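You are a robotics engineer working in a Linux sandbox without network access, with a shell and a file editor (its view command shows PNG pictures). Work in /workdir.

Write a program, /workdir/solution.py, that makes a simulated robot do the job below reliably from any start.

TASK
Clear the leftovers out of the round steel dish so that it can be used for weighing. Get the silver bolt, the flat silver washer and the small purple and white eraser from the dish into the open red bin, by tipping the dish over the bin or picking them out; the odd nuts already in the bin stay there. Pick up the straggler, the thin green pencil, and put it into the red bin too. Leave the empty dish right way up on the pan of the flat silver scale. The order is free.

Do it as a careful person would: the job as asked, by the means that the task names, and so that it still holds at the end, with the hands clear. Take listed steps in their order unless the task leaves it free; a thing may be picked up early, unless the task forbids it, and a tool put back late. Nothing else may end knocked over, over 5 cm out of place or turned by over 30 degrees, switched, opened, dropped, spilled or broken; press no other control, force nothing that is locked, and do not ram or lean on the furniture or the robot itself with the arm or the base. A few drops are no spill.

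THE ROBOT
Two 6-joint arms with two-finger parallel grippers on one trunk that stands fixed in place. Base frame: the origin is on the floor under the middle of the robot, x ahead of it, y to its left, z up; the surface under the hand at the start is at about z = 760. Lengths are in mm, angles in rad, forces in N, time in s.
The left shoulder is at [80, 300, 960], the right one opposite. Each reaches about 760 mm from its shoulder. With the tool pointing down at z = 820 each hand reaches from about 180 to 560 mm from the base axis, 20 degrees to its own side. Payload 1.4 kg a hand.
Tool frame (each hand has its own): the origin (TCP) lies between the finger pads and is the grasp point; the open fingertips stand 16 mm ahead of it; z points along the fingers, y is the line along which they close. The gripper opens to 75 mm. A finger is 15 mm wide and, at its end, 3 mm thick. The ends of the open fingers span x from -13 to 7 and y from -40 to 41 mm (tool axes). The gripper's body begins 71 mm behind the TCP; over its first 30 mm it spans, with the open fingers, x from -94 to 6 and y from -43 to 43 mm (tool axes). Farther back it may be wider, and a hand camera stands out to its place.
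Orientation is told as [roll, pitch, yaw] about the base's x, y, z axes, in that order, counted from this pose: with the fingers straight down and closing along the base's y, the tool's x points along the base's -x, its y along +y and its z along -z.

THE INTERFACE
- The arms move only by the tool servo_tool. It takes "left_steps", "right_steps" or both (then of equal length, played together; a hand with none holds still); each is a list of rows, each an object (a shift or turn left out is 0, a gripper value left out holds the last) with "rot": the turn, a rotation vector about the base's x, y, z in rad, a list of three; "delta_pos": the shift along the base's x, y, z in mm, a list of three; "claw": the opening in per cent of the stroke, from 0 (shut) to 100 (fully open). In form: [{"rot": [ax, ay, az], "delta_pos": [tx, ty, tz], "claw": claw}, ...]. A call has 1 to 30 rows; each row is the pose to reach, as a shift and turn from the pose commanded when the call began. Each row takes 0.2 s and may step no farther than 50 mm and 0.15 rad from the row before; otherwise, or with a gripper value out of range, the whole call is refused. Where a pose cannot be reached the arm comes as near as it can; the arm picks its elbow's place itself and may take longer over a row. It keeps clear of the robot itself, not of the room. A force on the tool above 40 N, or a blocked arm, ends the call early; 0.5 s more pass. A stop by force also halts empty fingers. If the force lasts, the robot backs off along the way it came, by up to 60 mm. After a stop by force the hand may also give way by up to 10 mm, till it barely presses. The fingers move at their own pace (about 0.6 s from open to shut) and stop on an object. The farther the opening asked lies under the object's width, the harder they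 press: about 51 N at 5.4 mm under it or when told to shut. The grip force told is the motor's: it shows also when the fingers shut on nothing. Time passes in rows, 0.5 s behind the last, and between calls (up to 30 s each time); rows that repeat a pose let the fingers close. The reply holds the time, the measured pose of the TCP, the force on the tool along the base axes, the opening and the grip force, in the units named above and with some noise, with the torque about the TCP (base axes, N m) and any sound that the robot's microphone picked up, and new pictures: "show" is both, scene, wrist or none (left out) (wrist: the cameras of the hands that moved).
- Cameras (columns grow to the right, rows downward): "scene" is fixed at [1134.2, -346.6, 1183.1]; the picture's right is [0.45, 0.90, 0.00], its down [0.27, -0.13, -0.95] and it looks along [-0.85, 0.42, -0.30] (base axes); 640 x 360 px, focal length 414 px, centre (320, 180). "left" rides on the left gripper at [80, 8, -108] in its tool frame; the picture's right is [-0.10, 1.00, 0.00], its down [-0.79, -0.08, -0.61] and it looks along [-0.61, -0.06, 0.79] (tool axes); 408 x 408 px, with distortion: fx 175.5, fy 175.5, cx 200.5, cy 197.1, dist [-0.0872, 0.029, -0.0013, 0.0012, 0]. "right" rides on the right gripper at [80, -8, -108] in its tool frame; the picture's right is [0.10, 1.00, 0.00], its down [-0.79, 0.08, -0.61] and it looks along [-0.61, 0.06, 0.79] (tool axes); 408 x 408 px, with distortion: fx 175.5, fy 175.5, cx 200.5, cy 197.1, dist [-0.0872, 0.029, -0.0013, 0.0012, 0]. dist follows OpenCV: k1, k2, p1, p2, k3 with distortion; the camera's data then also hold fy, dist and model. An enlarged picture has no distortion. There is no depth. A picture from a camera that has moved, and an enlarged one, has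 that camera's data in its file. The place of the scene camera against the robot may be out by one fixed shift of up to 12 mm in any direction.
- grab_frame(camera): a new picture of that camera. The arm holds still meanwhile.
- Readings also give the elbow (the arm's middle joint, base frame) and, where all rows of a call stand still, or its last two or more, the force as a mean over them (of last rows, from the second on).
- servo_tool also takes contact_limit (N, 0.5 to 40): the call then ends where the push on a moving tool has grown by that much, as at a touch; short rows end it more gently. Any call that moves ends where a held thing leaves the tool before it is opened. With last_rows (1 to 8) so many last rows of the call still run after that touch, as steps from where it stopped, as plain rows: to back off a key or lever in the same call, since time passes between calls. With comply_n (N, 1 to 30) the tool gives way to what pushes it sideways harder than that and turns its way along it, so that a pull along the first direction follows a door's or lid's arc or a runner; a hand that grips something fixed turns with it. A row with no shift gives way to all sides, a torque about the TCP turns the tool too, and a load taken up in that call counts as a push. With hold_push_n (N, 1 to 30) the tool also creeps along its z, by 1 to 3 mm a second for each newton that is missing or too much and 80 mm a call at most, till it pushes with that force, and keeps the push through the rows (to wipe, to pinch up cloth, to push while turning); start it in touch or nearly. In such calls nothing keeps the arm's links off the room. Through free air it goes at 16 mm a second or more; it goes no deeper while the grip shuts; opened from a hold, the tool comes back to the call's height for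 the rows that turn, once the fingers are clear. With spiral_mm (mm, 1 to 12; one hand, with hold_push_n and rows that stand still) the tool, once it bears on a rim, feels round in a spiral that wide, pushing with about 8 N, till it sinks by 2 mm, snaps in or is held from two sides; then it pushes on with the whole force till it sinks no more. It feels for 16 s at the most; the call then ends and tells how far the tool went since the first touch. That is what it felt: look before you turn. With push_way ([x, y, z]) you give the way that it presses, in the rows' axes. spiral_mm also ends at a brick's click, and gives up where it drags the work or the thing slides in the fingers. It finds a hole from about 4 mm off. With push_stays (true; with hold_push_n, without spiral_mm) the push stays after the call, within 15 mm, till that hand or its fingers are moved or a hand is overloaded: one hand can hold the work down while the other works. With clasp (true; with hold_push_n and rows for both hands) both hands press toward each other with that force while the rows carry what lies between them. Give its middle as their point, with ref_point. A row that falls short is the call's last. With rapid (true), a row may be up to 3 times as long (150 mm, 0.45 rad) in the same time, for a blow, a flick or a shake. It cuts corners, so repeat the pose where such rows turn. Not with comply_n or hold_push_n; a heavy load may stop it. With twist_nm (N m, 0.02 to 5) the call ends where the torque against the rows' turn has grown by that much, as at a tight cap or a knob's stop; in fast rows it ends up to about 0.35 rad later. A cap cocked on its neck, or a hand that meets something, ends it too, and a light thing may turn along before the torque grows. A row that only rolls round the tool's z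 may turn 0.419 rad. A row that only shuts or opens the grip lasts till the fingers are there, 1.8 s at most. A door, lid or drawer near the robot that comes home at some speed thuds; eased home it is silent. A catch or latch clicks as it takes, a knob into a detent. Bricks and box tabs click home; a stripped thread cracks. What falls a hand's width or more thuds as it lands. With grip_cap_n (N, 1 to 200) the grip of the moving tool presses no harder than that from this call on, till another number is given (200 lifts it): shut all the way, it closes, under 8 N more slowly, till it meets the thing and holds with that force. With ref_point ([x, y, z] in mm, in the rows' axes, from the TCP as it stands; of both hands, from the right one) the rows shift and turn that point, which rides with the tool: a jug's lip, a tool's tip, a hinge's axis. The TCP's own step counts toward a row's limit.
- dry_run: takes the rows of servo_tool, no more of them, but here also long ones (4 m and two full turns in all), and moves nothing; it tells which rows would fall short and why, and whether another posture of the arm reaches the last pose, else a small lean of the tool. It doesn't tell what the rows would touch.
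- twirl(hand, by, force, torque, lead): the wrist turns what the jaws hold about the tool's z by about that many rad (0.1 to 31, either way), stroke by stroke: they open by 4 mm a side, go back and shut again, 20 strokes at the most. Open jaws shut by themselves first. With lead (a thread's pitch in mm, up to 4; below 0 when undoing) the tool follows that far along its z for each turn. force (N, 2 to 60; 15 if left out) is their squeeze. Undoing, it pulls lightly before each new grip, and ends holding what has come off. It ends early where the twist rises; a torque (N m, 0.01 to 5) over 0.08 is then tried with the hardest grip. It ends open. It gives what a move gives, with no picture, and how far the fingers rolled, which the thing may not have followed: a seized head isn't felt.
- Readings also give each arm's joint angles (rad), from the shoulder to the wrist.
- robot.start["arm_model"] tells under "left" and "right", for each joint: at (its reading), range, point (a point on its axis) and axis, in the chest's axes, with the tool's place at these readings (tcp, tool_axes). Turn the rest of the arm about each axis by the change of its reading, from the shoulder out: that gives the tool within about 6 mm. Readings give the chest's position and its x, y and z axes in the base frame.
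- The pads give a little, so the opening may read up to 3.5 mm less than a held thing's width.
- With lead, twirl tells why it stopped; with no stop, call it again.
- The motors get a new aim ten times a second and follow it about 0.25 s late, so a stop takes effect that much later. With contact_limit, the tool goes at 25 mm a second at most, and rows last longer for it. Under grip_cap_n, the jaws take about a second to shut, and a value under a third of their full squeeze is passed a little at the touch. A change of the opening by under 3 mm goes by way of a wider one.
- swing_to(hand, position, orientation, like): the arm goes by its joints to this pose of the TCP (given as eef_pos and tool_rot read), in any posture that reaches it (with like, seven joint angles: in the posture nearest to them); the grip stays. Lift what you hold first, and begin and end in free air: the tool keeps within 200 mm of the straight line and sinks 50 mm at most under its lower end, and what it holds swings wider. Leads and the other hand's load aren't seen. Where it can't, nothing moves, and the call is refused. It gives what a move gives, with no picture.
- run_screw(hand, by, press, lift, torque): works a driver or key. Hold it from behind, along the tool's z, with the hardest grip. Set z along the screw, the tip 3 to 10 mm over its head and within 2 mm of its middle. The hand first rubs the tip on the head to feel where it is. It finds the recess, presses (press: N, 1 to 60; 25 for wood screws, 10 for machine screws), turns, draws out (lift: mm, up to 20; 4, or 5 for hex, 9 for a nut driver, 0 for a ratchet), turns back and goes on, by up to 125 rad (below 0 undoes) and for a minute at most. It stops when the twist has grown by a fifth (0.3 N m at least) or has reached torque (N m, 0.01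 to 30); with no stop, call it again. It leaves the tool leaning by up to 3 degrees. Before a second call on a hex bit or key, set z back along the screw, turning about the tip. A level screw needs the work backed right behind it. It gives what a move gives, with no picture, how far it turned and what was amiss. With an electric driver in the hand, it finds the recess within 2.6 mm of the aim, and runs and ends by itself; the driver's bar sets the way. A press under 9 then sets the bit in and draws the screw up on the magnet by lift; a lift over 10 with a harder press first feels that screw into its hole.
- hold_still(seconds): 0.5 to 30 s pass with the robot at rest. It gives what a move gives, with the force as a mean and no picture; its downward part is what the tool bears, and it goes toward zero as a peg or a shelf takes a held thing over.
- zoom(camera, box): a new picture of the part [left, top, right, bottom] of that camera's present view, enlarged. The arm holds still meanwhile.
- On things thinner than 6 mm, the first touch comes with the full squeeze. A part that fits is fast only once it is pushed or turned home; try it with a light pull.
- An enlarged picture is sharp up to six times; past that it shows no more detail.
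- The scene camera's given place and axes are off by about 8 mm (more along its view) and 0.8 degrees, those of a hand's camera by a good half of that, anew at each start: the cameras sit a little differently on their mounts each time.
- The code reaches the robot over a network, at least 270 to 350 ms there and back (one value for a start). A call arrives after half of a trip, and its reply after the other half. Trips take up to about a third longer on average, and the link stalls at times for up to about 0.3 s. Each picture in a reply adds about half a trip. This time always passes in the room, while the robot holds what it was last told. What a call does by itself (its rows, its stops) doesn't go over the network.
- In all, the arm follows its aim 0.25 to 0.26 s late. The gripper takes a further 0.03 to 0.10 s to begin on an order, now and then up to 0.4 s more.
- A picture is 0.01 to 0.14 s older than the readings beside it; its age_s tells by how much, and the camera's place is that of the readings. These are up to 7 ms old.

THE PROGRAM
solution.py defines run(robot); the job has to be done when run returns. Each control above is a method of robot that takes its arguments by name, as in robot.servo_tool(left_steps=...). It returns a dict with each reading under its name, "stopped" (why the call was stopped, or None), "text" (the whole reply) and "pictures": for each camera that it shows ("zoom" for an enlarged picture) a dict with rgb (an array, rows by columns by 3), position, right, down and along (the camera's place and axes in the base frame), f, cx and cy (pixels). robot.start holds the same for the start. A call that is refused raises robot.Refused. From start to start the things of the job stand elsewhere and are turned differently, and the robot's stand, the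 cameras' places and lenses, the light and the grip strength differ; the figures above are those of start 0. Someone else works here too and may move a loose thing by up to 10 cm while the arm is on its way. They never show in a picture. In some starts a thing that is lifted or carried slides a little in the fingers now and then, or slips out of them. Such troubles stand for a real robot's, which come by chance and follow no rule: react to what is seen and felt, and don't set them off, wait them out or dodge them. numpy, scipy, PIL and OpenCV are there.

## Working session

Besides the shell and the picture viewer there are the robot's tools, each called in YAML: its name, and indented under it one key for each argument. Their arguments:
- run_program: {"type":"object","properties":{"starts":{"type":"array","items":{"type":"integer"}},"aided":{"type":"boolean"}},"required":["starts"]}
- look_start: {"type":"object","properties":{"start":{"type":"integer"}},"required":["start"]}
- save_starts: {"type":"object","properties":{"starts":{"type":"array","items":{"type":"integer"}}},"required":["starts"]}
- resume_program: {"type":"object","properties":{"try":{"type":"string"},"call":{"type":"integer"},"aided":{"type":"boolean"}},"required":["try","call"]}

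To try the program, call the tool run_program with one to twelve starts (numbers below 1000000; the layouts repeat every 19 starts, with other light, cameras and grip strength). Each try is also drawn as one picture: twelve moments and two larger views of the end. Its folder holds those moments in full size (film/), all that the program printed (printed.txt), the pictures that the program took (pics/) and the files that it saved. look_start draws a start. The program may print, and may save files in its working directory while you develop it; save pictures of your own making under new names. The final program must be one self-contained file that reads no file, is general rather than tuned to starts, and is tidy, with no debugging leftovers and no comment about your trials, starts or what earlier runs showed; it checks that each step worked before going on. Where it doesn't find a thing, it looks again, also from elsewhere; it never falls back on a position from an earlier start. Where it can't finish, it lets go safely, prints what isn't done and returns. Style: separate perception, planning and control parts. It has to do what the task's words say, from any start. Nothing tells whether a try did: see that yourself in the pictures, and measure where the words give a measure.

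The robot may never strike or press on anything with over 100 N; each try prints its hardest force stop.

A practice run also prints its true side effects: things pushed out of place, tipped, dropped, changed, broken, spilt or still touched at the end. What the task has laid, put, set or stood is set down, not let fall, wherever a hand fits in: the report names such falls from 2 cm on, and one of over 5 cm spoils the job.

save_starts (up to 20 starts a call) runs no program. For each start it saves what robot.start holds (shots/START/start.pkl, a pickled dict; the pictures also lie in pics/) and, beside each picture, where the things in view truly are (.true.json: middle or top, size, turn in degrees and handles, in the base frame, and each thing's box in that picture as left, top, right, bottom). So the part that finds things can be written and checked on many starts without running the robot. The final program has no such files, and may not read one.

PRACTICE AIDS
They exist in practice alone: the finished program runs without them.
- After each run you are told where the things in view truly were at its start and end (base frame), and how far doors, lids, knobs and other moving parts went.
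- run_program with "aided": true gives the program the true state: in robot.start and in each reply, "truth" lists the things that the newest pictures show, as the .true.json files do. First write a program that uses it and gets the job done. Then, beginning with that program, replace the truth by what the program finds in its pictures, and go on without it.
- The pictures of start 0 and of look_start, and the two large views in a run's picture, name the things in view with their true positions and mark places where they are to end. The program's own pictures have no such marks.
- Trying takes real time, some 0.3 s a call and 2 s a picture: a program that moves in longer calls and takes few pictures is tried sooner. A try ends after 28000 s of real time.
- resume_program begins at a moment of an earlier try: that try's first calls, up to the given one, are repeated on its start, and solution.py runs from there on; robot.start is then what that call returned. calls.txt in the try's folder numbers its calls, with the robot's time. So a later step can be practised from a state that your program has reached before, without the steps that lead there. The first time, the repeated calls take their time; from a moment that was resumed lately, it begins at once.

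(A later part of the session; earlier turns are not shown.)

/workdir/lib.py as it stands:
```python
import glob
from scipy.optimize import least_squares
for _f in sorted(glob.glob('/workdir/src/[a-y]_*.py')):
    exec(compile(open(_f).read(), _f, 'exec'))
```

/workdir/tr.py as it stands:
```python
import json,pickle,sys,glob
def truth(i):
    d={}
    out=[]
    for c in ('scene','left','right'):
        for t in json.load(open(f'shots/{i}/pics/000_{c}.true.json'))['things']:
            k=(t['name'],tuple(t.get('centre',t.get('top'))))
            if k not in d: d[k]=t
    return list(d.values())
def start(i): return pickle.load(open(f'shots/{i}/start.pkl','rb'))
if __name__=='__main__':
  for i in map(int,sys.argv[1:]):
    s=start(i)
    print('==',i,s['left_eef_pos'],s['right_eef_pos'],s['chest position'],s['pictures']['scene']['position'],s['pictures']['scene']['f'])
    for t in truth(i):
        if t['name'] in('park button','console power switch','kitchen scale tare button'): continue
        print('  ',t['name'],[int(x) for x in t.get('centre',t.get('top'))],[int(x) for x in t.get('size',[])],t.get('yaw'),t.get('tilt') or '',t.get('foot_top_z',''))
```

```bash
cd /workdir && sed -n 288,345p src/s_job.py; sed -n 290,400p src/e_shapes.py; cat t55.py
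```

```text
        hand.load, hand.bearing = Load(name, grip, self.things.pop(name), hand.tool), True
        hand.slide(shifted(tool, UP * LIFT), 12)
        if not self.holds_well(hand):
            self.undo_lift(hand)
            raise Setback(f"the {name} has slid in the fingers")

    def pinch(self, hand, name, tool):
        """Sinks until the fingers touch, and shuts them. On the bench they keep touching, to grip as deep as they can."""
        met = hand.touch_down(tool)
        trace(self, "down", name, tool)
        if met is None or met > self.HIGHEST_TOUCH[name]:
            raise Setback(f"the fingers did not come down beside the {name}")
        if name == "dish":
            hand.ease()
        hand.set_opening(0)
        trace(self, "shut", name, hand.width)
        if not GRIP_WIDTHS[name][0] < hand.width < GRIP_WIDTHS[name][1]:
            hand.release(OPENINGS[name])
            raise Setback(f"the fingers missed the {name}")

    def holds_well(self, hand):
        """Whether the load is held well enough to go on; a dish that has slid to its brim is not."""
        self.lookout.check_load(hand)
        return hand.load.name != "dish" or apply(hand.load.grip, [(0, 0, FINGERTIP)])[0, 2] <= DISH_HEIGHT - self.LEAST_RIM_HELD

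    def undo_lift(self, hand):
        """Lowers the load onto the place that it is lifted from."""
        hand.slide(shifted(hand.load.taken_at, UP * 35))
        self.let_down(hand, shifted(hand.load.taken_at, UP * 25), deepest=70.0)

    def pencil_grip(self, hand):
        """How the pencil lies between the fingers that have just shut on it."""
        tips, pencil = apply(hand.tool, [(0, 0, FINGERTIP)])[0], self.things["pencil"]
        sighting = self.lookout.spot("pencil", self.lookout.eyes.view(hand.side), shifted(pencil, UP * (tips[2] - pencil[2, 3])))
        across = hand.tool[:3, 1]
        along = unit(np.cross(across, UP))
        middle = tips + along * np.clip(((sighting.frame if sighting else pencil)[:3, 3] - tips) @ along, -65, 65)
        return inverse(pose(middle, np.column_stack([along, across, np.cross(along, across)]))) @ hand.tool

    def set_down(self, hand, frames_now, ground=None):
        """Sets the load down at one of the poses that frames_now gives; ground names the thing to set it on."""
        def plan(near=None):
            merit, tool = self.arms.planner(hand).place(hand.load.name, hand.load.grip, frames_now(), near)
            trace(self, "place", merit)
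            if not np.isfinite(merit):
                raise Setback(f"the {hand.side} hand cannot set the {hand.load.name} down there")
            return tool

        tool = plan()
        for _ in range(4):
            self.arms.travel(hand, shifted(tool, UP * 45))
            self.lookout.check_load(hand)
            if ground and not self.lookout.confirm(hand, ground):
                self.lookout.locate(hand, ground)
                ground = None
            tool = plan(tool)
            distance, angle = gap(hand.tool, shifted(tool, UP * 45))
            if distance < 40 and angle < 0.35:
                normal = slopes.T @ (weights[:, None] * slopes) + np.eye(6)
                numbers = numbers - doubt * np.linalg.solve(normal, slopes.T @ (weights * misses[0]) + numbers / doubt)
        support = np.mean(np.minimum(clarity / 0.6, 1) * np.exp(-0.5 * misses[0] ** 2)) - 0.004 * np.sum((numbers / doubt) ** 2)
        likeness = np.clip(self.overlap(view, place(numbers), *self.red_patch(view)) / 0.95, 0, 1) ** 3
        return Sighting(nudged(guess, numbers), support * likeness, seen, numbers[4:])


class PencilShape(Shape):
    """The pencil shows as a thin green line with a wooden point at one end, a ferrule at the other."""

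    GREEN_LENGTH, GREEN_OFFSET = 128.0, 5.0

    def guesses(self, view, height, low, high):
        labels, _ = ndimage.label((view.green > 0.085) & (view.free > 0), np.ones((3, 3)))
        for number in np.flatnonzero(np.bincount(labels.ravel())[1:] >= 20) + 1:
            points = view.camera.on_level(np.argwhere(labels == number)[:, ::-1], height + PENCIL_RADIUS)
            middle, along = line_through(points)
            if np.all(middle[:2] > low - 60) and np.all(middle[:2] < high + 60):
                yield flat_pose(*middle[:2], height, np.arctan2(along[1], along[0]))

    def strip(self, view, middle, along, steps):
        """The greenness across the line at each step along it, and where the line is in view."""
        spine = middle + steps[:, None] * along
        pixels = view.camera.project(spine)
        run = unit(view.camera.project(spine + along) - pixels)
        depth = np.maximum((spine - view.camera.place) @ view.camera.frame[:3, 2], 30)
        across = run[:, ::-1] * (1, -1) * np.maximum(view.camera.focal[0] * PENCIL_RADIUS / depth, 1.5)[:, None]
        spots = pixels[:, None] + np.linspace(-4, 4, 17)[:, None] * across[:, None]
        return spots, sample(view.green, spots), view.open_at(pixels)

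    def fit(self, view, guess):
        middle, along, height = guess[:3, 3] + UP * PENCIL_RADIUS, guess[:3, 0], guess[2, 3]
        steps = np.arange(-180.0, 181.0, 2.0)
        for _ in range(3):
            spots, green, in_view = self.strip(view, middle, along, steps)
            core, flanks = green[:, 6:11].max(axis=1), np.maximum(green[:, :2].mean(axis=1), green[:, -2:].mean(axis=1))
            thin = in_view & (core > 0.07) & (core > flanks + 0.06)
            if thin.sum() < 8:
                return None
            thin &= core > 0.4 * np.median(core[thin])
            runs, _ = ndimage.label(ndimage.binary_closing(thin, np.ones(21)))
            thin &= runs == np.bincount(runs[thin]).argmax()
            if thin.sum() < 8:
                return None
            weights = np.maximum(green[thin, 3:14] - 0.4 * core[thin, None], 0)
            centres = np.sum(spots[thin, 3:14] * weights[..., None], axis=1) / weights.sum(axis=1)[:, None]
            points = view.camera.on_level(centres, height + PENCIL_RADIUS)
            middle, along = line_through(points)
        first, last = np.sort((points - middle) @ along)[[0, -1]] + (-1, 1)
        beyond = view.camera.project(middle + np.array([first - np.arange(3, 11, 2), last + np.arange(3, 11, 2)])[..., None] * along)
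        ends = view.open_at(beyond).all(axis=1)
        colours = sample(view.rgb, beyond).mean(axis=1)
        wooden = (colours[:, 0] - colours[:, 2]) / (colours[:, 0] + 15)
        length, doubt = last - first, 0.2 if view.tool is None else 0.35
        if ends.all():
            centre, point_ahead = (first + last) / 2, wooden[1] > wooden[0]
            support = np.exp(-0.5 * (np.log(length / self.GREEN_LENGTH) / doubt) ** 2)
        else:
            centre = first + self.GREEN_LENGTH / 2 if ends[0] else last - self.GREEN_LENGTH / 2 if ends[1] else 0.0
            point_ahead = wooden[0] < 0.15 if ends[0] else wooden[1] > 0.15
            support = np.exp(-0.5 * (np.log(max(length / self.GREEN_LENGTH, 1)) / doubt) ** 2) * min(1.0, length / 50)
        middle = middle + centre * along
        along = along if point_ahead else -along
        x, y, _ = middle - self.GREEN_OFFSET * along
        evenness = np.clip(2.6 * thin.sum() / (np.ptp(steps[thin]) + 2), 0, 1)
        return Sighting(flat_pose(x, y, height, np.arctan2(along[1], along[0])), support * evenness, (0.3, 0.5, 1.0)[ends.sum()])

    def green_ahead(self, view, start, along):
        """The least and the most that the green of a held pencil may reach along a line from between the fingers."""
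        steps = np.arange(0.0, 161.0, 2.0)
        _, green, in_view = self.strip(view, start, along, steps)
        shows = in_view & (green[:, 4:13].max(axis=1) > np.maximum(0.07, green[:, [0, -1]].max(axis=1) + 0.06))
        runs, _ = ndimage.label(ndimage.binary_dilation(shows, np.ones(9)))
        shows &= (runs == runs[np.argmax(shows)]) & (steps[np.argmax(shows)] < steps[np.argmax(in_view)] + 30)
        if shows.sum() < 3:
            return -30.0, steps[np.argmax(in_view)] + 6
        end = steps[shows][-1]
        return end, end if in_view[(steps > end) & (steps <= end + 6)].all() else steps[-1]


class PartShape(Shape):
    """A bolt, washer or eraser shows as a small lone patch with sharp edges, silver or purple, on the plain bench."""

    MIDDLE, LEAST, MOST = 6.0, np.array([17.0, 9.0]), np.array([100.0, 52.0])

    def find(self, view, height, low, high):
        return self.fit(view, flat_pose(*(np.add(low, high) / 2), height, 0), 75)

    def near(self, view, guess):
        return self.fit(view, guess, 25)

    def fit(self, view, guess, reach):
        """The part that is nearest to a guess and within reach of it, or None. In a heap, only the purple stands out."""
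        steps = np.arange(-reach - 70.0, reach + 71.0)
        plane = guess[:3, 3] + np.stack(np.broadcast_arrays(steps, steps[:, None], self.MIDDLE), axis=-1)
        pixels = view.camera.project(plane)
        colours, purple, seen = sample(view.rgb, pixels) + 10, sample(view.purple, pixels) > 0.5, view.open_at(pixels)
        sharp = seen & (sample(np.abs(view.grey - cv2.GaussianBlur(view.grey, (0, 0), 1.2)), pixels) > 0.03)
        bright, filled = colours.max(axis=-1), self.solid(sharp | purple)
        silver = (np.ptp(colours, axis=-1) < 0.2 * bright) & (bright > 0.4 * np.median(bright[seen] if seen.any() else bright))
        lone = [Sighting(frame, self.loneness(patch, colours, seen & ~filled), 1.0)
                for patch, frame in self.patches(filled, plane, guess, reach) if (silver | purple)[patch].mean() > 0.8]
        found = ([sighting for sighting in lone if sighting.support > 0.74]
                 or [Sighting(frame, 1.0, 1.0) for _, frame in self.patches(self.solid(purple), plane, guess, reach)])
        return min(found, key=lambda sighting: gap(sighting.frame, guess)[0], default=None)

    def solid(self, mask):
        """The mask with its gaps and holes filled, and without its thin lines."""
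        return ndimage.binary_opening(ndimage.binary_fill_holes(ndimage.binary_closing(mask, np.ones((5, 5)))), np.ones((6, 6)))

    def patches(self, mask, plane, guess, reach):
"""held pencil: green reach vs truth"""
from cal import *
ims=[]; rows=[]
for run in sys.argv[1:]:
    l=L(run); link=FL(l[0][2]); hands={h:Hand(link,h) for h in HANDS}; eyes=Eyes(link,hands); out=[]
    shut=[int(ln.split()[0]) for ln in open(f'runs/{run}/out.txt') if ' shut pencil' in ln]; held=None
    for n,(name,k,r) in enumerate(l):
        link.reading=r
        if n in shut:
            c=[x for x in k if x.endswith('steps')][0][:-6]; h=hands[c]
            if 3<h.width<11:
                across=h.tool[:3,1]; along=unit(np.cross(across,UP)); along*=np.sign(along@h.tool[:3,0]); held=(c,apply(inverse(h.tool),[apply(h.tool,[(0,0,16)])[0]+UP*4])[0],along@h.tool[:3,:3])
        if held and not 3<hands[held[0]].width<11: held=None
        if name=='grab_frame' and k['camera'] in HANDS:
            c=k['camera']; eyes.learn_mount(hands[c],r['pictures'][c])
            if held and c==held[0]:
                h=hands[c]; v=eyes.view_of(c,r['pictures'][c],False); st=apply(h.tool,[held[1]])[0]; al=h.tool[:3,:3]@held[2]
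                lo,hi=SHAPES['pencil'].green_ahead(v,st,al); t=[t for t in r.get('truth',[]) if t['name']=='pencil']
                tr=(t[0]['centre']-st)@al if t else np.nan; pt=heading(np.radians(t[0]['yaw']))@al>0 if t else 0
                out.append('%d:%.0f%s(%.0f%s)'%(n,lo-64,'' if lo==hi else '..%.0f'%(hi-64),tr,'+-'[int(pt)]))
                if lo==hi and abs(lo-64-tr)>17:
                    im=r['pictures'][c]['rgb'].copy(); cv2.circle(im,tuple(int(x) for x in v.camera.project(st+al*lo)),4,(255,0,255)); im=im[:210,120:280].copy(); cv2.putText(im,f'{run[-2:]} {n}',(3,12),0,.5,(255,255,0)); ims.append(im)
    print(run[-2:],' '.join(out),flush=True)
if ims: sheet(ims,8,'v/a.png')
```

```bash
cd /workdir && cat src/p_plan.py; cat src/c_things.py
```

```text
# ======================================================================================
# Planning
# ======================================================================================

class Obstacles:
    """The known solids of the room, and how far balls stay from them."""

    FAR = 60.0

    def __init__(self, things, other_arm=None):
        self.boxes = [(np.eye(4), (-45, -385, 850), (135, 385, 925)), (np.eye(4), (-60, -60, 0), (60, 60, 1600))]
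        self.dish = things.get("dish")
        self.other_arm = other_arm
        if things.get("bin") is not None:
            x, y, z = BIN_SIZE / (2, 2, 1)
            self.boxes += [(things["bin"], low, high) for low, high in (
                ((-x, -y, 0), (BIN_WALL - x, y, z)), ((x - BIN_WALL, -y, 0), (x, y, z)),
                ((-x, y - BIN_WALL, 0), (x, y, z)), ((-x, y - 14, z - 28), (x, y, z)),
                ((-x, -y, 0), (x, BIN_WALL - y, BIN_FRONT)))]
        if things.get("scale") is not None:
            x, y, z = SCALE_SIZE / (2, 2, 1)
            self.boxes.append((things["scale"], (-x, -y, 0), (x, y, z)))

    def distance(self, centres, radii):
        """The least gap for each set of balls; centres is sets x balls x 3."""
        out = np.full(centres.shape[:-1], self.FAR)
        radii = np.broadcast_to(radii, out.shape)
        for frame, low, high in self.boxes:
            near = centres[..., 2] - radii < frame[2, 3] + high[2] + self.FAR
            local = (centres[near] - frame[:3, 3]) @ frame[:3, :3]
            beyond = np.maximum(np.subtract(low, local), local - high)
            away = np.linalg.norm(np.maximum(beyond, 0), axis=-1) + np.minimum(beyond.max(axis=-1), 0)
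            out[near] = np.minimum(out[near], away - radii[near])
        if self.dish is not None:
            local = (centres - self.dish[:3, 3]) @ self.dish[:3, :3]
            wall = DISH_RADIUS - np.clip(DISH_HEIGHT - local[..., 2], 0, 30) * np.tan(DISH_FLARE)
            beyond = np.stack([np.hypot(local[..., 0], local[..., 1]) - wall, local[..., 2] - DISH_HEIGHT], axis=-1)
            away = np.linalg.norm(np.maximum(beyond, 0), axis=-1) + np.minimum(beyond.max(axis=-1), 0)
            out = np.minimum(out, away - radii)
        if self.other_arm is not None:
            for *centre, radius in self.other_arm:
                out = np.minimum(out, np.linalg.norm(centres - centre, axis=-1) - radius - radii)
        return out.min(axis=-1)


class Planner:
    """Finds grasps, pours, places and ways for one arm among given obstacles."""

    LEAST_SLACK, CLUTTER, MOST_LEAN = 0.08, 30.0, np.radians(40)
    HOVERS, EASY_LEVERAGE = (105.0, 50.0), 2000.0
    TIP_IN_DISH = np.array([64.0, 0.0, 19.0])
    POUR_TILTS = np.radians([30, 55, 75, 95, 110, 122])
    LIP_HEIGHTS, POUR_AIMS = np.arange(70.0, 231.0, 16.0), (55.0, 35.0, 12.0)
    OVER_NUTS, OVER_HEAP = 14.0, 26.0

    def __init__(self, arm, things, other_arm=None, tried=()):
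        self.arm, self.things, self.other_arm, self.tried = arm, things, other_arm, tried

    def obstacles(self, *without):
        return Obstacles({name: frame for name, frame in self.things.items() if name not in without}, self.other_arm)

    def room(self, tools, obstacles, opening, load=None, floor=None):
        """The slack of the joints and the gap to the obstacles for each tool pose.

        load is balls in the tool frame, one set for all poses or one for each. With floor, the
        fingers and the load have to stay over that height too. The gap is -99 out of reach.
        """
        shape = tools.shape[:-2]
        tools = tools.reshape(-1, 4, 4)
        q = self.arm.inverse(tools)
        slack, gaps = self.arm.slack(q), np.full(len(tools), -99.0)
        reachable = np.flatnonzero(slack > 0)
        fingers = finger_balls(opening)
        if load is not None and load.ndim > 2:
            load = np.broadcast_to(load, shape + load.shape[-2:]).reshape(len(tools), -1, 4)
        for start in range(0, len(reachable), 1000):
            some = reachable[start:start + 1000]
            groups = [(*self.arm.link_balls(q[some]), TABLE), (apply(tools[some], BODY_BALLS[:, :3]), BODY_BALLS[:, 3], TABLE),
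                      (apply(tools[some], fingers[:, :3]), fingers[:, 3], floor)]
            if load is not None:
                held = load[some] if load.ndim > 2 else load
                groups.append((apply(tools[some], held[..., :3]), held[..., 3], floor))
            least = np.full(len(some), np.inf)
            for centres, radii, lowest in groups:
                least = np.minimum(least, obstacles.distance(centres, radii))
                if lowest is not None:
                    least = np.minimum(least, (centres[..., 2] - radii).min(axis=-1) - lowest)
            gaps[some] = least
        return slack.reshape(shape), gaps.reshape(shape)

    def merit(self, slack, gaps, enough_gap, least_gap):
        """0 for ample room, lower for less, and minus infinity for too little."""
        value = -3.0 * np.maximum(0.3 - slack, 0) - 1.5 * np.maximum(1 - gaps / enough_gap, 0)
        return np.where((slack >= self.LEAST_SLACK) & (gaps >= least_gap), value, -np.inf)

    # ---- ways through free air ----

    def joint_way(self, points):
        """Tool poses along straight lines in joint space through the given angles."""
        q = [points[0][None]]
        for a, b in zip(points[:-1], points[1:]):
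            fine = self.arm.forward(np.linspace(a, b, 9))
            travel = np.linalg.norm(np.diff(fine[:, :3, 3], axis=0), axis=1).max() * 8
            spin = np.linalg.norm(turn_vector(fine[1:, :3, :3] @ np.swapaxes(fine[:-1, :3, :3], 1, 2)), axis=1).max() * 8
            q.append(np.linspace(a, b, int(max(travel / 30, spin / 0.11)) + 2)[1:])
        return self.arm.forward(np.vstack(q))

    def way(self, start, goal, opening, load=None, upright=None, margin=25.0):
        """Tool poses from start to goal that keep clear; upright is a tool-frame axis to keep up."""
        obstacles = self.obstacles()
        first, last = self.arm.inverse(start), self.arm.inverse(goal)
        ends = np.array([start, goal])
        end_slack, end_gaps = self.room(ends, obstacles, opening, load, TABLE + self.CLUTTER)
        random = np.random.default_rng(0)
        best, best_lack = None, np.inf
        for attempt in range(120):
            vias = []
            if attempt:
                lift, spread = 0.06 * (1 + (attempt - 1) % 8), 0.02 * ((attempt - 1) // 8)
                for share in (0.08, 0.92):
                    via = first + share * (last - first) + lift * np.array([0, -0.8, -0.5, 0.9, 0, 0])
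                    via += spread * random.normal(size=6)
                    via[2] = max(via[2], 0.45)
                    vias.append(np.clip(via, self.arm.limits[:, 0] + 0.12, self.arm.limits[:, 1] - 0.12))
            tools = self.joint_way([first, *vias, last])
            slack, gaps = self.room(tools, obstacles, opening, load, TABLE + self.CLUTTER)
            from_ends = np.linalg.norm(tools[:, None, :3, 3] - ends[:, :3, 3], axis=-1)
            wanted = np.minimum(margin, (end_gaps - 2 + 0.25 * from_ends).min(axis=1))
            lack = max(0.0, (wanted - gaps).max()) + 500 * max(0.0, min(end_slack.min(), 0.05) - slack.min() - 0.01)
            if upright is not None:
                lean = np.arccos(np.clip((tools[:, :3, :3] @ upright)[:, 2], -1, 1))
                lack += 100 * max(0.0, lean.max() - max(self.MOST_LEAN, lean[0], lean[-1]) - 0.02)
            if lack < best_lack:
                best, best_lack = tools[1:], lack
            if lack == 0:
                break
        return best if best_lack < margin - 8 else None

    def way_out(self, tool, opening, load=None):
        """Tool poses that lead up and away from wherever the hand is."""
        inward = unit((self.arm.base - tool[:3, 3]) * (1, 1, 0))
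        back, aside, tilt = grid((-15, 0, 20, 45), (-25, 0, 25), (0, 0.15, 0.3))
        rise = np.clip(TABLE + 170 - tool[2, 3], 30, 150)
        ends = tool[:3, 3] + back[:, None] * inward + aside[:, None] * np.cross(UP, inward) + UP * rise
        share = np.linspace(0.1, 1, 10)[:, None, None]
        tools = pose(tool[:3, 3] + share * (ends - tool[:3, 3]), turn(share * np.cross(UP, inward) * tilt[:, None]) @ tool[:3, :3])
        slack, gaps = self.room(tools, self.obstacles(), opening, load)
        merit = np.minimum(gaps, 20).mean(axis=0) + 100 * np.minimum(slack.min(axis=0), 0.1) - 5 * tilt - 0.05 * np.hypot(back, aside)
        return tools[:, np.argmax(merit)]

    def parking(self):
        """A pose with the arm folded and swung out to its own side."""
        side = np.sign(self.arm.base[1])
        return pose(self.arm.base * (1, 1, 0) + (150, side * 200, TABLE + 230), about(UP, side * np.pi / 4) @ TOOL_DOWN)

    def search_places(self):
        """Places on the bench that this hand looks at when a thing is missing."""
        side = np.sign(self.arm.base[1])
        return [pose(self.arm.base * (1, 1, 0) + 430 * heading(side * angle) + UP * TABLE) for angle in np.radians([-35.0, 5, 45, 85])]

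    def look(self, points, distance, camera, hiding, near, load=None, upright=None, earlier=()):
        """(merit, tool pose) for the best view of the points, close to a given pose in the joints.

        camera and the balls that hide a part of its picture are in the tool frame. Views like
        those from the earlier camera places are avoided.
        """
        tilt, toward, roll, far = grid(np.radians([0, 14, 28, 42, 56]), np.radians(np.arange(0, 360, 30)),
                                       np.radians(np.arange(0, 360, 20)), (1.0, 1.25))
        slant, centre = turn(np.cross(heading(toward), UP) * tilt[:, None]), points.mean(axis=0)
        axes = slant @ about(UP, roll) @ TOOL_DOWN @ turn((0, 0.2, 0))
        eyes = centre + slant[:, :, 2] * distance * far[:, None]
        tools = pose(eyes - axes @ camera.place, axes)
        merit = self.merit(*self.room(tools, self.obstacles(), STROKE, load, TABLE + self.CLUTTER), 45, 30)
        if upright is not None:
            merit[(axes @ upright)[:, 2] < np.cos(self.MOST_LEAN)] = -np.inf
        visible = sample(free_mask(camera, hiding), camera.project(apply(inverse(tools), points))).mean(axis=1)
        sight = centre + 30 * UP + unit(eyes - centre)[:, None] * np.arange(60.0, 240, 20)[:, None]
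        blocked = np.clip(1 - self.obstacles("dish", "scale").distance(sight, 0.0) / 50, 0, 1) * (centre[2] < TABLE + 50)
        travel = np.abs(self.arm.inverse(tools) - self.arm.inverse(near)) @ (1.0, 0.6, 0.6, 0.5, 0.6, 0.4)
        merit += 4 * (visible - 1) - 0.8 * tilt - 0.8 * (far - 1) - blocked - 0.25 * travel
        for eye in earlier:
            merit -= 2 * np.clip(1 - np.linalg.norm(eyes - eye, axis=1) / 130, 0, 1)
        return merit.max(), tools[np.argmax(merit)]

    # ---- taking and leaving ----

    def rank_grasps(self, tools, grips, bonus, obstacles, opening, enough_gap, least_gap):
        """(merit, tool pose, grip) for the grasps that can be come at and lifted from, the best first."""
        stages = np.stack([tools, shifted(tools, UP * LIFT), *[hover_over(tools, height) for height in self.HOVERS]])
        slack, gaps = self.room(stages, obstacles, opening)
        merit = bonus + self.merit(slack.min(axis=0), gaps.min(axis=0), enough_gap, least_gap)
        for tried in self.tried:
            alike = np.linalg.norm(tools[:, :3, 3] - tried[:3, 3], axis=1) / 40 + np.abs(tools - tried)[:, :3, :3].max(axis=(1, 2)) / 0.5
            merit -= 0.4 * np.clip(1.2 - alike, 0, 1)
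        return [(merit[i], tools[i], grips[i]) for i in np.argsort(-merit) if np.isfinite(merit[i])]

    def grasp(self, name, spot, for_bin=False, contents=()):
        """(merit, tool pose, grip) of the best grasp for taking a thing to the bin, if asked for, and then to spot."""
        best, onward = (-np.inf, None, None), {}
        after = Planner(self.arm, {other: frame for other, frame in self.things.items() if other != name})
        for merit, tool, grip in self.dish_grasps(contents) if name == "dish" else self.lying_grasps(name):
            if merit > best[0] and grip.tobytes() not in onward:
                onward[grip.tobytes()] = after.onward_merit(name, grip, spot, for_bin)
                best = max(best, (merit + onward[grip.tobytes()], tool, grip), key=lambda plan: plan[0])
        return best

    def onward_merit(self, name, grip, spot, for_bin):
        """How well a grip serves for what comes next. A lying thing may be a little off along its length."""
        if name != "dish" and for_bin:
            return min(self.into_bin(name, shifted(grip, (off, 0, 0)))[0] for off in (-8, 8))
        placing = self.place(name, grip, all_round(spot))[0]
        return self.pour(grip)[0] + max(placing, -2.0) if for_bin else placing

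    def place(self, name, grip, frames, near=None):
        """(merit, tool pose) for setting the held thing down at one of the poses, on an edge if need be."""
        swings = np.array([0, -0.15, 0.15, -0.3, 0.3, -0.45, 0.45])[:, None]
        tools, load = frames @ grip @ pose(axes=about((0, 1, 0), swings)), moved_balls(inverse(grip), THING_BALLS[name])
        tools = shifted(tools, UP * (frames[:, 2, 3] - (apply(tools, load[:, :3])[..., 2] - load[:, 3]).min(axis=-1))[..., None])
        slack, gaps = self.room(np.stack([tools, shifted(tools, UP * 45), hover_over(tools, 45)]), self.obstacles(), OPENINGS[name])
        merit = self.merit(slack.min(axis=0), gaps.min(axis=0), 25, 7) - 8 * np.abs(swings)
        beside = self.obstacles("scale") if name == "dish" else self.obstacles()
        merit -= np.clip(1 - beside.distance(apply(tools, load[:, :3]), load[:, 3]) / 15, 0, None)
        leverage = THING_WEIGHTS[name] * np.linalg.norm(frames[:, :2, 3] - self.arm.base[:2], axis=-1)
        merit -= np.maximum(leverage - self.EASY_LEVERAGE, 0) / 150
        detour = 0 if near is None else 0.003 * np.linalg.norm((tools - near)[..., :2, 3], axis=-1)
        best = np.unravel_index(np.argmax(merit - detour), merit.shape)
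        return merit[best], tools[best]

    # ---- the dish ----

    def rim_grip(self, outward, lean):
        """The tool pose in the frame of a dish that is pinched at its rim on that frame's x."""
        y = outward * np.cross(DISH_WALL, (0, 1, 0))
        axes = np.column_stack([np.cross(y, DISH_WALL), y, DISH_WALL]) @ turn((0, -lean, 0))
        return pose(self.TIP_IN_DISH - axes[:, 2] * FINGERTIP, axes)

    def dish_grasps(self, contents):
        """The ranked ways to pinch the rim of the standing dish, with the inner finger clear of its contents."""
        around, outward, lean = grid(np.radians(np.arange(0, 360, 15)), (-1, 1), np.radians([20, 35, 48]))
        grips = np.array([self.rim_grip(*choice) for choice in zip(outward, lean)])
        tools = pose(self.things["dish"][:3, 3], about(UP, around)) @ grips
        inner = apply(tools, [(-4, 0, FINGERTIP)])[:, 0] - heading(around) * OPENINGS["dish"] / 2
        apart = np.linalg.norm(inner[:, None, :2] - np.reshape(contents, (-1, 3))[:, :2], axis=-1).min(axis=1, initial=99)
        bonus = -0.3 * np.abs(lean - np.radians(20)) - 0.5 * np.clip(1 - apart / 16, 0, 1)
        return self.rank_grasps(tools, grips, bonus, self.obstacles("dish"), OPENINGS["dish"], 25, 7)

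    def pour(self, grip):
        """(merit, tool poses) for tipping the held dish, so that the parts land well back in the bin, behind the nuts."""
        best = (-np.inf, None)
        for back in self.POUR_AIMS:
            cost = 0.015 * (self.POUR_AIMS[0] - back)
            if best[0] < -0.5 - cost:
                options = [self.pour_over_lip(grip, lip_at, back) for lip_at in np.radians(np.arange(70, 291, 20))]
                best = max(best, *[(merit - cost, path) for merit, path in options], key=lambda option: option[0])
        return best

    def pour_over_lip(self, grip, lip_at, back):
        """The best pour over one point of the rim, to that far behind the bin's middle.

        At each tilt the dish may swivel, rise or sink.
        """
        bin_frame, obstacles = self.things["bin"], self.obstacles()
        toward, height = grid(np.radians(np.arange(0, 360, 12)), self.LIP_HEIGHTS)
        aim = apply(bin_frame, (0, back, 0) - heading(toward) * (14, 25, 0) + UP * height[:, None])
        tilted = about(UP, toward + yaw_of(bin_frame)) @ about((0, 1, 0), self.POUR_TILTS)[:, None] @ about(UP, -lip_at)
        tools = pose(aim - tilted @ (DISH_RADIUS * heading(lip_at) + UP * DISH_HEIGHT), tilted) @ grip
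        q = self.arm.inverse(tools)
        if not (self.arm.slack(q) >= self.LEAST_SLACK).any(axis=1).all():
            return -np.inf, None
        load = moved_balls(inverse(grip), THING_BALLS["dish"])
        spilling = (self.POUR_TILTS > np.radians(70))[:, None]
        merit = (self.merit(*self.room(tools, obstacles, 3.0, load), 28, 18)
                 + spilling * 0.1 * np.sin(toward) - np.where(spilling, 0.012, 0.002) * (height - self.LIP_HEIGHTS[0]))
        total, choices = merit[0], []
        for stage in range(1, len(merit)):
            step = np.abs(q[stage][:, None] - q[stage - 1][None]).max(axis=-1)
            swivel = np.abs(wrap(toward[:, None] - toward[None]))
            reach = total[None] - 4 * np.maximum(step - 0.45, 0) - 0.6 * swivel ** 2 - 0.003 * np.abs(height[:, None] - height[None])
            reach[step > 0.9] = -np.inf
            choices.append(reach.argmax(axis=1))
            total = reach.max(axis=1) + merit[stage]
        if not np.isfinite(total.max()):
            return -np.inf, None
        picks = [total.argmax()]
        for choice in choices[::-1]:
            picks.insert(0, choice[picks[0]])
        keys = tools[np.arange(len(picks)), picks]
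        path = np.vstack([keys[:1]] + [blend(a, b, 15, 0.07) for a, b in zip(keys[:-1], keys[1:])])
        slack, gaps = self.room(path, obstacles, 3.0, load)
        if slack.min() < 0.05 or gaps.min() < 13:
            return -np.inf, None
        return total.max() / 4 - 0.2 * abs(np.sin(lip_at)), path

    # ---- the pencil and stray parts ----

    def lying_grasps(self, name):
        """The ranked ways to pinch a thing that lies on the bench."""
        along, flip, lean, side = grid((-50, -30, -15, 0, 15, 30, 50) if name == "pencil" else (0,), (0, np.pi),
                                       np.radians([-20, -10, 0, 10, 20, 30, 40]), np.radians([-12, 0, 12]))
        axes = about((0, 1, 0), -lean) @ TOOL_DOWN
        grips = pose(along[:, None] * (1.0, 0, 0) - axes[:, :, 2] * FINGERTIP + UP * 1.0, axes)
        tools = self.things[name] @ pose(axes=about(UP, flip) @ about((1, 0, 0), side)) @ grips
        bonus = -0.004 * np.abs(along) - 0.5 * (np.abs(along) > 30) - 0.3 * np.abs(lean - 0.1) - 2.0 * np.abs(side)
        return self.rank_grasps(tools, grips, bonus, self.obstacles(), OPENINGS[name], 16, 4)

    def into_bin(self, name, grip, heaped=False):
        """(merit, tool pose low in the bin, tool pose over the bin) for the held thing.

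        Low in the bin it is just over the nuts, and over the poured parts at the back if they are there.
        """
        x, y, end, skew, dip, roll = grid((-16, 0, 16), (-14, -7, 0, 8), (-np.pi / 2, np.pi / 2), np.radians([-12, 0, 12]),
                                          np.radians([-20, -12, -6, 0, 6, 12, 20]), np.radians([-24, -12, 0, 12, 24]))
        axes = about(UP, end + skew) @ about((0, 1, 0), dip) @ about((1, 0, 0), roll)
        rise = -np.sin(dip) * np.sign(end) * 0.8 * THING_BALLS[name][:, 0].max()
        height = np.maximum(self.OVER_NUTS + rise, (self.OVER_HEAP if heaped else self.OVER_NUTS) - rise)
        tools = self.things["bin"] @ pose(np.column_stack([x, y, height]), axes) @ grip
        load, obstacles = moved_balls(inverse(grip), THING_BALLS[name]), self.obstacles()
        slack, gaps = self.room(tools, obstacles, OPENINGS_IN_BIN[name], load)
        merit = self.merit(slack, gaps, 20, 5) - 2.0 * np.abs(dip) - 6.0 * dip ** 2 - 0.3 * np.abs(roll)
        best = (-np.inf, None, None)
        for i in np.argsort(-merit)[:12]:
            if merit[i] <= best[0]:
                break
            inward = unit((self.arm.base - tools[i, :3, 3]) * (1, 1, 0))
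            for tilt in (0.0, 0.12, 0.24, 0.36):
                over = shifted(tools[i], UP * (BIN_SIZE[2] + 22))
                over[:3, :3] = turn(np.cross(UP, inward) * tilt) @ over[:3, :3]
                slack, gaps = self.room(blend(over, tools[i], 15), obstacles, OPENINGS_IN_BIN[name], load)
                value = merit[i] + 0.5 * self.merit(slack.min(), gaps.min(), 20, 4) - 0.2 * tilt
                if value > best[0]:
                    best = (value, tools[i], over)
        return best


def hover_over(tool, distance):
    """The tool pose drawn back by that far, halfway between straight up and along the fingers."""
    return shifted(tool, distance * unit(UP - tool[..., :3, 2]))


def all_round(spot):
    """Level poses at a spot, turned every way."""
    return pose(spot, about(UP, np.radians(np.arange(0, 360, 7.5))))


# ======================================================================================
# What the things and the hand are like
# ======================================================================================
# A thing's frame stands at the middle of its underside, with z up. The bin's low front and
# the scale's display face their frames' -y. A part is the bolt, the washer or the eraser once it
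# has got onto the bench; it lies along its frame's x, and so does the pencil.

TABLE = 760.0
DISH_RADIUS, DISH_HEIGHT, DISH_FLOOR = 74.0, 42.0, 13.0
DISH_FLARE = np.radians(18)
DISH_WALL = np.array([-np.sin(DISH_FLARE), 0, -np.cos(DISH_FLARE)])
BIN_SIZE = np.array([150.0, 235.0, 125.0])
BIN_FRONT, BIN_WALL, BIN_TAPER = 66.0, 6.0, 4.0
SCALE_SIZE = np.array([170.0, 220.0, 18.0])
SCALE_PAN = np.array([0.0, 18.0, 18.0])
PENCIL_RADIUS = 4.0
FINGERTIP, STROKE = 16.0, 75.0


def ring(radius, height, count):
    return radius * heading(np.arange(count) * 2 * np.pi / count) + UP * height


def balls(points, radius):
    return np.column_stack([points, np.full(len(points), float(radius))])


def ball_row(a, b, count, radius):
    return balls(np.linspace(a, b, count), radius)


def finger_balls(opening):
    """Balls (x, y, z, radius) that fill both fingers, in the tool frame."""
    rows = []
    for z, back, radius, count in ((13, -7, 3, 3), (4, -15, 3.5, 4), (-6, -23, 4.5, 4), (-17, -31, 6, 4),
                                   (-30, -40, 8.5, 4), (-46, -55, 12, 4), (-60, -80, 13, 6)):
        for side in (-1, 1):
            y = side * (opening / 2 + radius)
            rows.append(ball_row((7 - radius, y, z), (back, y, z), count, radius))
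    return np.vstack(rows)


PALM_BALLS = np.vstack(
    [ball_row((-4, y, -73), (-84, y, -73), 6, 12) for y in (-36, 36)]
    + [ball_row((x, -18, -73), (x, 18, -73), 3, 12) for x in (-4, -84)]
    + [ball_row((-44, 0, -105), (-44, 0, -165), 3, 33), balls([(-80, 0, -100)], 18)])
CAMERA_BALLS = np.vstack([ball_row((0, 0, -125), (70, 0, -120), 6, 12), balls([(88, -7, -118), (88, 7, -118)], 18)])
BODY_BALLS = np.vstack([PALM_BALLS, CAMERA_BALLS])
THING_BALLS = {
    "dish": np.vstack([balls(ring(70, 38, 32), 5), balls(ring(58, 20, 20), 9), balls(ring(46, 7, 12), 7), balls(ring(22, 9, 5), 9)]),
    "pencil": ball_row((-82, 0, 4), (82, 0, 4), 22, PENCIL_RADIUS), "part": ball_row((-24, 0, 9), (24, 0, 9), 5, 9)}
THING_WEIGHTS = {"dish": 3.0, "pencil": 0.05, "part": 0.2}


def moved_balls(frame, shape):
    return np.column_stack([apply(frame, shape[:, :3]), shape[:, 3]])


OPENINGS, LIFT = {"dish": 26.0, "pencil": 28.0, "part": 54.0}, 70.0
OPENINGS_IN_BIN = {"pencil": 22.0, "part": 44.0}
GRIP_WIDTHS = {"dish": (1.0, 9.0), "pencil": (3.0, 11.0), "part": (3.0, 38.0)}
KEY_POINTS = {
    "dish": ring(DISH_RADIUS + 15, 30, 16), "pencil": np.vstack([np.linspace((-105, y, 4), (105, y, 4), 8) for y in (-15, 15)]),
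    "part": ring(70, 5, 12), "bin": np.column_stack(grid((-85, 0, 85), (-125, 0, 125), (10, 125))),
    "scale": np.column_stack(grid((-100, -50, 0, 50, 100), (-125, -60, 0, 60, 125), (18,)))}
```

```bash
cd /workdir && sed -n 268,292p src/s_job.py; grep -n "pencil" mock.py | head -40; cat pm.sh; ls runs | tail -30; grep -n "def showing" -A14 src/e_shapes.py
```

```text
        """Comes down on a grasp in stages, aims anew at each, then grips the thing and lifts it."""
        self.arms.tried_grasps.append(tool)
        self.arms.travel(hand, hover_over(tool, Planner.HOVERS[0]), OPENINGS[name])
        for height in Planner.HOVERS:
            for _ in range(3):
                hand.settle(hover_over(tool, height), 4.0)
                before, tool = tool, self.lookout.track(hand, name) @ tool
                if hand.arm.slack(hand.arm.inverse(tool)) < 0.02:
                    raise Setback(f"the {name} lies farther off than it seemed")
                if gap(before, tool)[0] < height / 6:
                    break
        if name == "dish":
            hand.settle(hover_over(tool, 34), 3.0)
            hand.slide(hover_over(tool, 8), 8)
        else:
            hand.slide(hover_over(tool, 22), 12)
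            hand.settle(shifted(tool, UP * 18))
        self.pinch(hand, name, tool)
        if name == "pencil":
            grip = self.pencil_grip(hand)
        hand.load, hand.bearing = Load(name, grip, self.things.pop(name), hand.tool), True
        hand.slide(shifted(tool, UP * LIFT), 12)
        if not self.holds_well(hand):
            self.undo_lift(hand)
            raise Setback(f"the {name} has slid in the fingers")
5:NAMES={'dish':'steel parts dish','bin':'parts bin','scale':'kitchen scale','pencil':'pencil'}
18:        if s.held[h][0]=='pencil' and 'lays' in s.ev: f=inverse(s.T['bin'])@s.T['pencil']; s.log.append('pen %d,%d,%d yaw%d dip%d tip %d,%d'%(*f[:3,3],np.degrees(yaw_of(f)),np.degrees(np.arcsin(f[2,0]*np.sign(f[1,0]))),*apply(inverse(s.T['bin'])@s.tool[h],[(0,0,16)])[0,:2]))
46:                    p=apply(inverse(s.T['pencil']),tip[None])[0]; d=apply(inverse(s.T['dish']),tip[None])[0]
47:                    n='pencil' if abs(p[0])<80 and abs(p[1])<12 and p[2]<6 else 'dish' if abs(np.hypot(*d[:2])-64)<12 and d[2]<35 else None
53:                    s.ev.remove('move'+n); R={'bin':125,'dish':78,'scale':125,'pencil':35}
77:    B.shows_inside=lambda view,f,mask:300*(M.inside('bin',M.T['pencil'][:3,3],BIN_SIZE) if mask.dtype==bool else not M.full); B.overlap=lambda view,f,*a: 1-np.linalg.norm((f-M.T['bin'])[:2,3])/100
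91:    off=np.linalg.norm(M.T['dish'][:3,3]-apply(M.T['scale'],SCALE_PAN[None])[0]); ok=off<20 and not M.full and M.inside('bin',M.T['pencil'][:3,3],BIN_SIZE)
#!/bin/bash
# pm.sh EVENTS first last : mock on two cores
export OMP_NUM_THREADS=1 OPENBLAS_NUM_THREADS=1
python mock.py -e $1 $(seq $2 2 $3) > v/m1.txt 2>&1 & python mock.py -e $1 $(seq $(($2+1)) 2 $3) > v/m2.txt 2>&1; wait; cat v/m1.txt v/m2.txt
016_start102
016_start103
016_start104
016_start105
016_start106
016_start107
016_start108
016_start109
017_start103
018_start103
019_start67
019_start68
019_start69
019_start70
019_start71
019_start73
019_start74
019_start76
019_start80
019_start84
020_start110
020_start111
020_start112
020_start113
020_start114
020_start115
020_start116
020_start117
020_start118
020_start119
56:    def showing(self, view, frame):
57-        """Which points of the outline the thing itself does not hide."""
58-        return np.arange(len(self.outline.points))
59-
60-    def search(self, view, place, spread, oddness=lambda numbers: 0):
61-        """The numbers, about spread from 0 and not too odd, for which place(numbers) fits best; the support; the share seen."""
62-        random, which = np.random.default_rng(0), self.showing(view, place(np.zeros(6)))
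63-        draws = random.normal(size=(4000, 6))
64-        for blur, keep, jitter, step in ((3.5, 150, 0.25, 3), (2.5, 60, 0.12, 2), (1.5, 30, 0.06, 2), (1.0, 15, 0.03, 1), (1.0, 1, 0, 1)):
65-            pixels, normals = self.outline.seen_by(view.camera, place(draws * spread), which[::step])
66-            scores = np.sum(sample(view.edge_field(blur), pixels) * doubled(normals), axis=-1).mean(axis=-1)
67-            scores -= 0.002 * (np.sum(draws ** 2, axis=1) + oddness(draws * spread))
68-            best = np.argsort(-scores)[:keep]
69-            draws = np.vstack([draws[best], np.repeat(draws[best], 1200 // keep, axis=0) + jitter * random.normal(size=(1200, 6))])
70-        numbers, seen = draws[0] * spread, view.open_at(pixels[best[0]]).mean()
--
125:    def showing(self, view, frame):
126-        """The rim, the floor's edge where it shows inside the rim, and the wall's foot where it shows outside."""
127-        points, line = self.outline.points, self.outline.line
128-        to_eye, radius = self.sight_lines(view, frame, points)
129-        facing = np.sum(to_eye * (unit(points * (1, 1, 0)) - UP * np.tan(DISH_FLARE)), axis=1) > 0
130-        return np.flatnonzero((line == 0) | ((line == 1) & (radius < DISH_RADIUS - 5)) | ((line == 2) & facing & (radius > DISH_RADIUS + 5)))
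131-
132-    def likeness(self, view, frame):
133-        inside = np.vstack([ring(radius, DISH_HEIGHT, 16) for radius in (30, 50, 65)])
134-        return np.clip(colourless_share(view, apply(frame, inside)) / 0.65, 0, 1)
135-
136-    def guesses(self, view, height, low, high):
137-        edges = view.edge_map(height + DISH_HEIGHT, low - 90, high + 90, self.CELL)
138-        votes = np.array([self.votes(edges, np.eye(3) * size) for size in np.exp(view.size_doubt * np.linspace(-2, 2, 7))])
139-        return [flat_pose(x, y, height, 0) for x, y, _ in self.peaks(votes, low - 90, 7)]
```

```bash
cd /workdir && cat mock.py | sed -n 55,95p; ls runs/020_start110 runs/020_start110/pics | head -60; cat runs/020_start110/calls.txt | head -50 | cut -c1-160
```

```text
                        f=shifted(s.T[n],heading(s.rnd.uniform(0,7))*s.rnd.uniform(40,100))
                        if all(np.linalg.norm((f-s.T[m])[:2,3])>min(R[n]+R[m],np.linalg.norm((s.T[n]-s.T[m])[:2,3])) for m in s.T if m!=n): s.T[n]=f; break
        s.t+=.9; return s.read(stopped)
    def read(s,stopped=None):
        r={'stopped':stopped,'time':s.t,'text':'','heard':s.__dict__.pop('heard',None)}
        for h in HANDS: r.update({h+'_eef_pos':s.tool[h][:3,3],h+'_tool_rot':Rotation.from_matrix(s.tool[h][:3,:3]@TOOL_DOWN).as_euler('xyz'),h+'_grip_width':s.w[h]})
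        return r
    def grab_frame(s,camera):
        p=dict(s.start['pictures'][camera]); s.t+=.5
        if camera in HANDS: f=s.tool[camera]@s.cam[camera]; p.update(position=f[:3,3],right=f[:3,0],down=f[:3,1],along=f[:3,2])
        return {'pictures':{camera:p}}
def patch(M):
    for n,S in list(SHAPES.items())[:4]:
        def see(view,n=n):
            seen=view.open_at(view.camera.project(apply(M.T[n],KEY_POINTS[n]))).mean()
            if view.tool is None and 'blind'+n in M.ev or seen<.15 or any(x and x[0]==n for x in M.held.values()) and M.T[n][2,3]>775: return None
            return Sighting(shifted(M.T[n],M.rnd.normal(size=3)*(10 if view.tool is None else 2)*np.array([1,1,0])),1.,min(1,seen*1.5))
        S.find=lambda view,h,lo,hi,see=see,n=n: see(view) if np.all(M.T[n][:2,3]>np.subtract(lo,40)) and np.all(M.T[n][:2,3]<np.add(hi,40)) else None
        S.near=lambda view,g,reach=0,see=see,n=n: (see(view) if np.linalg.norm((g-M.T[n])[:2,3])<25 else None) or Sighting(g,.1,1)
    D,B=SHAPES['dish'],SHAPES['bin']; SHAPES['part'].find=lambda *a:None
    D.fit_held=lambda view,g:([x[1] for x in M.held.values() if x][0],1.)
    D.contents=lambda view,f: apply(f,np.repeat([(45,0,14),(-40,0,14)],500,0))[:1000*M.full]
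    B.shows_inside=lambda view,f,mask:300*(M.inside('bin',M.T['pencil'][:3,3],BIN_SIZE) if mask.dtype==bool else not M.full); B.overlap=lambda view,f,*a: 1-np.linalg.norm((f-M.T['bin'])[:2,3])/100
import lib
lib.mount_error=lambda *a:None; THING_WEIGHTS["dish"]=0; Hand.FRICTION*=0
V='-v' in sys.argv; ev=sys.argv[sys.argv.index('-e')+1].split(',') if '-e' in sys.argv else []
def tr_(job,what,*a):
    if what=='SETBACK': M.log.append(str(a[0]))
    if what in('pour','into bin') and 'lips' in M.ev: M.log.append('%s %.2f'%(what[0],a[0]))
    if V and what not in('spot','held','down','laid'): print('  %.0f'%M.t,what,*[np.round(x,2) if isinstance(x,(float,np.ndarray)) else x for x in a])
lib.trace=tr_; lib.print=lambda *a: M.log.append(a[0]) if not a[0].startswith('setback') else 0
for i in [int(a) for a in sys.argv[1:] if a.isdigit()]:
    M=Mock(i%19,ev,i); patch(M); t0=time.time()
    try: run(M)
    except Exception: M.log.append(traceback.format_exc()[-420:])
    if V: print({n:(f[:2,3].round(),np.degrees(yaw_of(f)).round()) for n,f in M.T.items()})
    off=np.linalg.norm(M.T['dish'][:3,3]-apply(M.T['scale'],SCALE_PAN[None])[0]); ok=off<20 and not M.full and M.inside('bin',M.T['pencil'][:3,3],BIN_SIZE)
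    print(i,'ok' if ok else 'FAIL','%.0fs/%.0f'%(M.t,time.time()-t0),' | '.join(k+('*%d'%c if c>1 else '') for k,g in itertools.groupby(M.log) for c in [len(list(g))]),flush=True)
runs/020_start110:
calls.txt
film
film.png
pics
printed.txt
solution.py

runs/020_start110/pics:
000_left.json
000_left.png
000_right.json
000_right.png
000_scene.json
000_scene.png
006_scene.json
006_scene.png
009_left.json
009_left.png
011_left.json
011_left.png
014_left.json
014_left.png
016_left.json
016_left.png
025_left.json
025_left.png
029_left.json
029_left.png
041_left.json
041_left.png
044_left.json
044_left.png
047_left.json
047_left.png
050_left.json
050_left.png
053_left.json
053_left.png
055_left.json
055_left.png
058_left.json
058_left.png
068_left.json
068_left.png
070_left.json
070_left.png
071_left.json
071_left.png
074_left.json
074_left.png
076_left.json
076_left.png
079_left.json
079_left.png
083_left.json
083_left.png
084_left.json
084_left.png
094_left.json
1 1.7 s servo_tool
2 3.5 s servo_tool
3 6.8 s servo_tool
4 10.0 s servo_tool
5 10.3 s grab_frame
6 24.1 s servo_tool
7 24.4 s grab_frame
8 28.9 s servo_tool
9 29.2 s grab_frame
10 41.1 s servo_tool
11 41.4 s grab_frame
12 43.4 s servo_tool
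13 43.7 s grab_frame
14 45.5 s servo_tool
15 46.8 s servo_tool
16 48.0 s servo_tool
17 49.2 s servo_tool
18 51.4 s servo_tool
19 53.4 s servo_tool
20 53.7 s grab_frame
21 56.1 s servo_tool
22 61.1 s servo_tool
23 61.4 s grab_frame
24 63.9 s servo_tool
25 65.7 s servo_tool
26 67.3 s servo_tool
27 68.7 s servo_tool
28 70.1 s servo_tool
29 72.1 s servo_tool
30 74.5 s servo_tool
31 76.7 s servo_tool
32 78.8 s servo_tool
33 79.1 s grab_frame
34 82.8 s servo_tool
35 83.1 s grab_frame
36 89.0 s servo_tool
37 89.3 s grab_frame
38 94.9 s servo_tool
39 95.2 s grab_frame
40 105.3 s servo_tool
41 105.6 s grab_frame
42 108.7 s servo_tool
43 109.0 s grab_frame
44 112.6 s servo_tool
45 112.8 s grab_frame
46 115.9 s servo_tool
47 117.7 s servo_tool
48 119.5 s servo_tool
49 120.9 s servo_tool
50 122.3 s servo_tool
```

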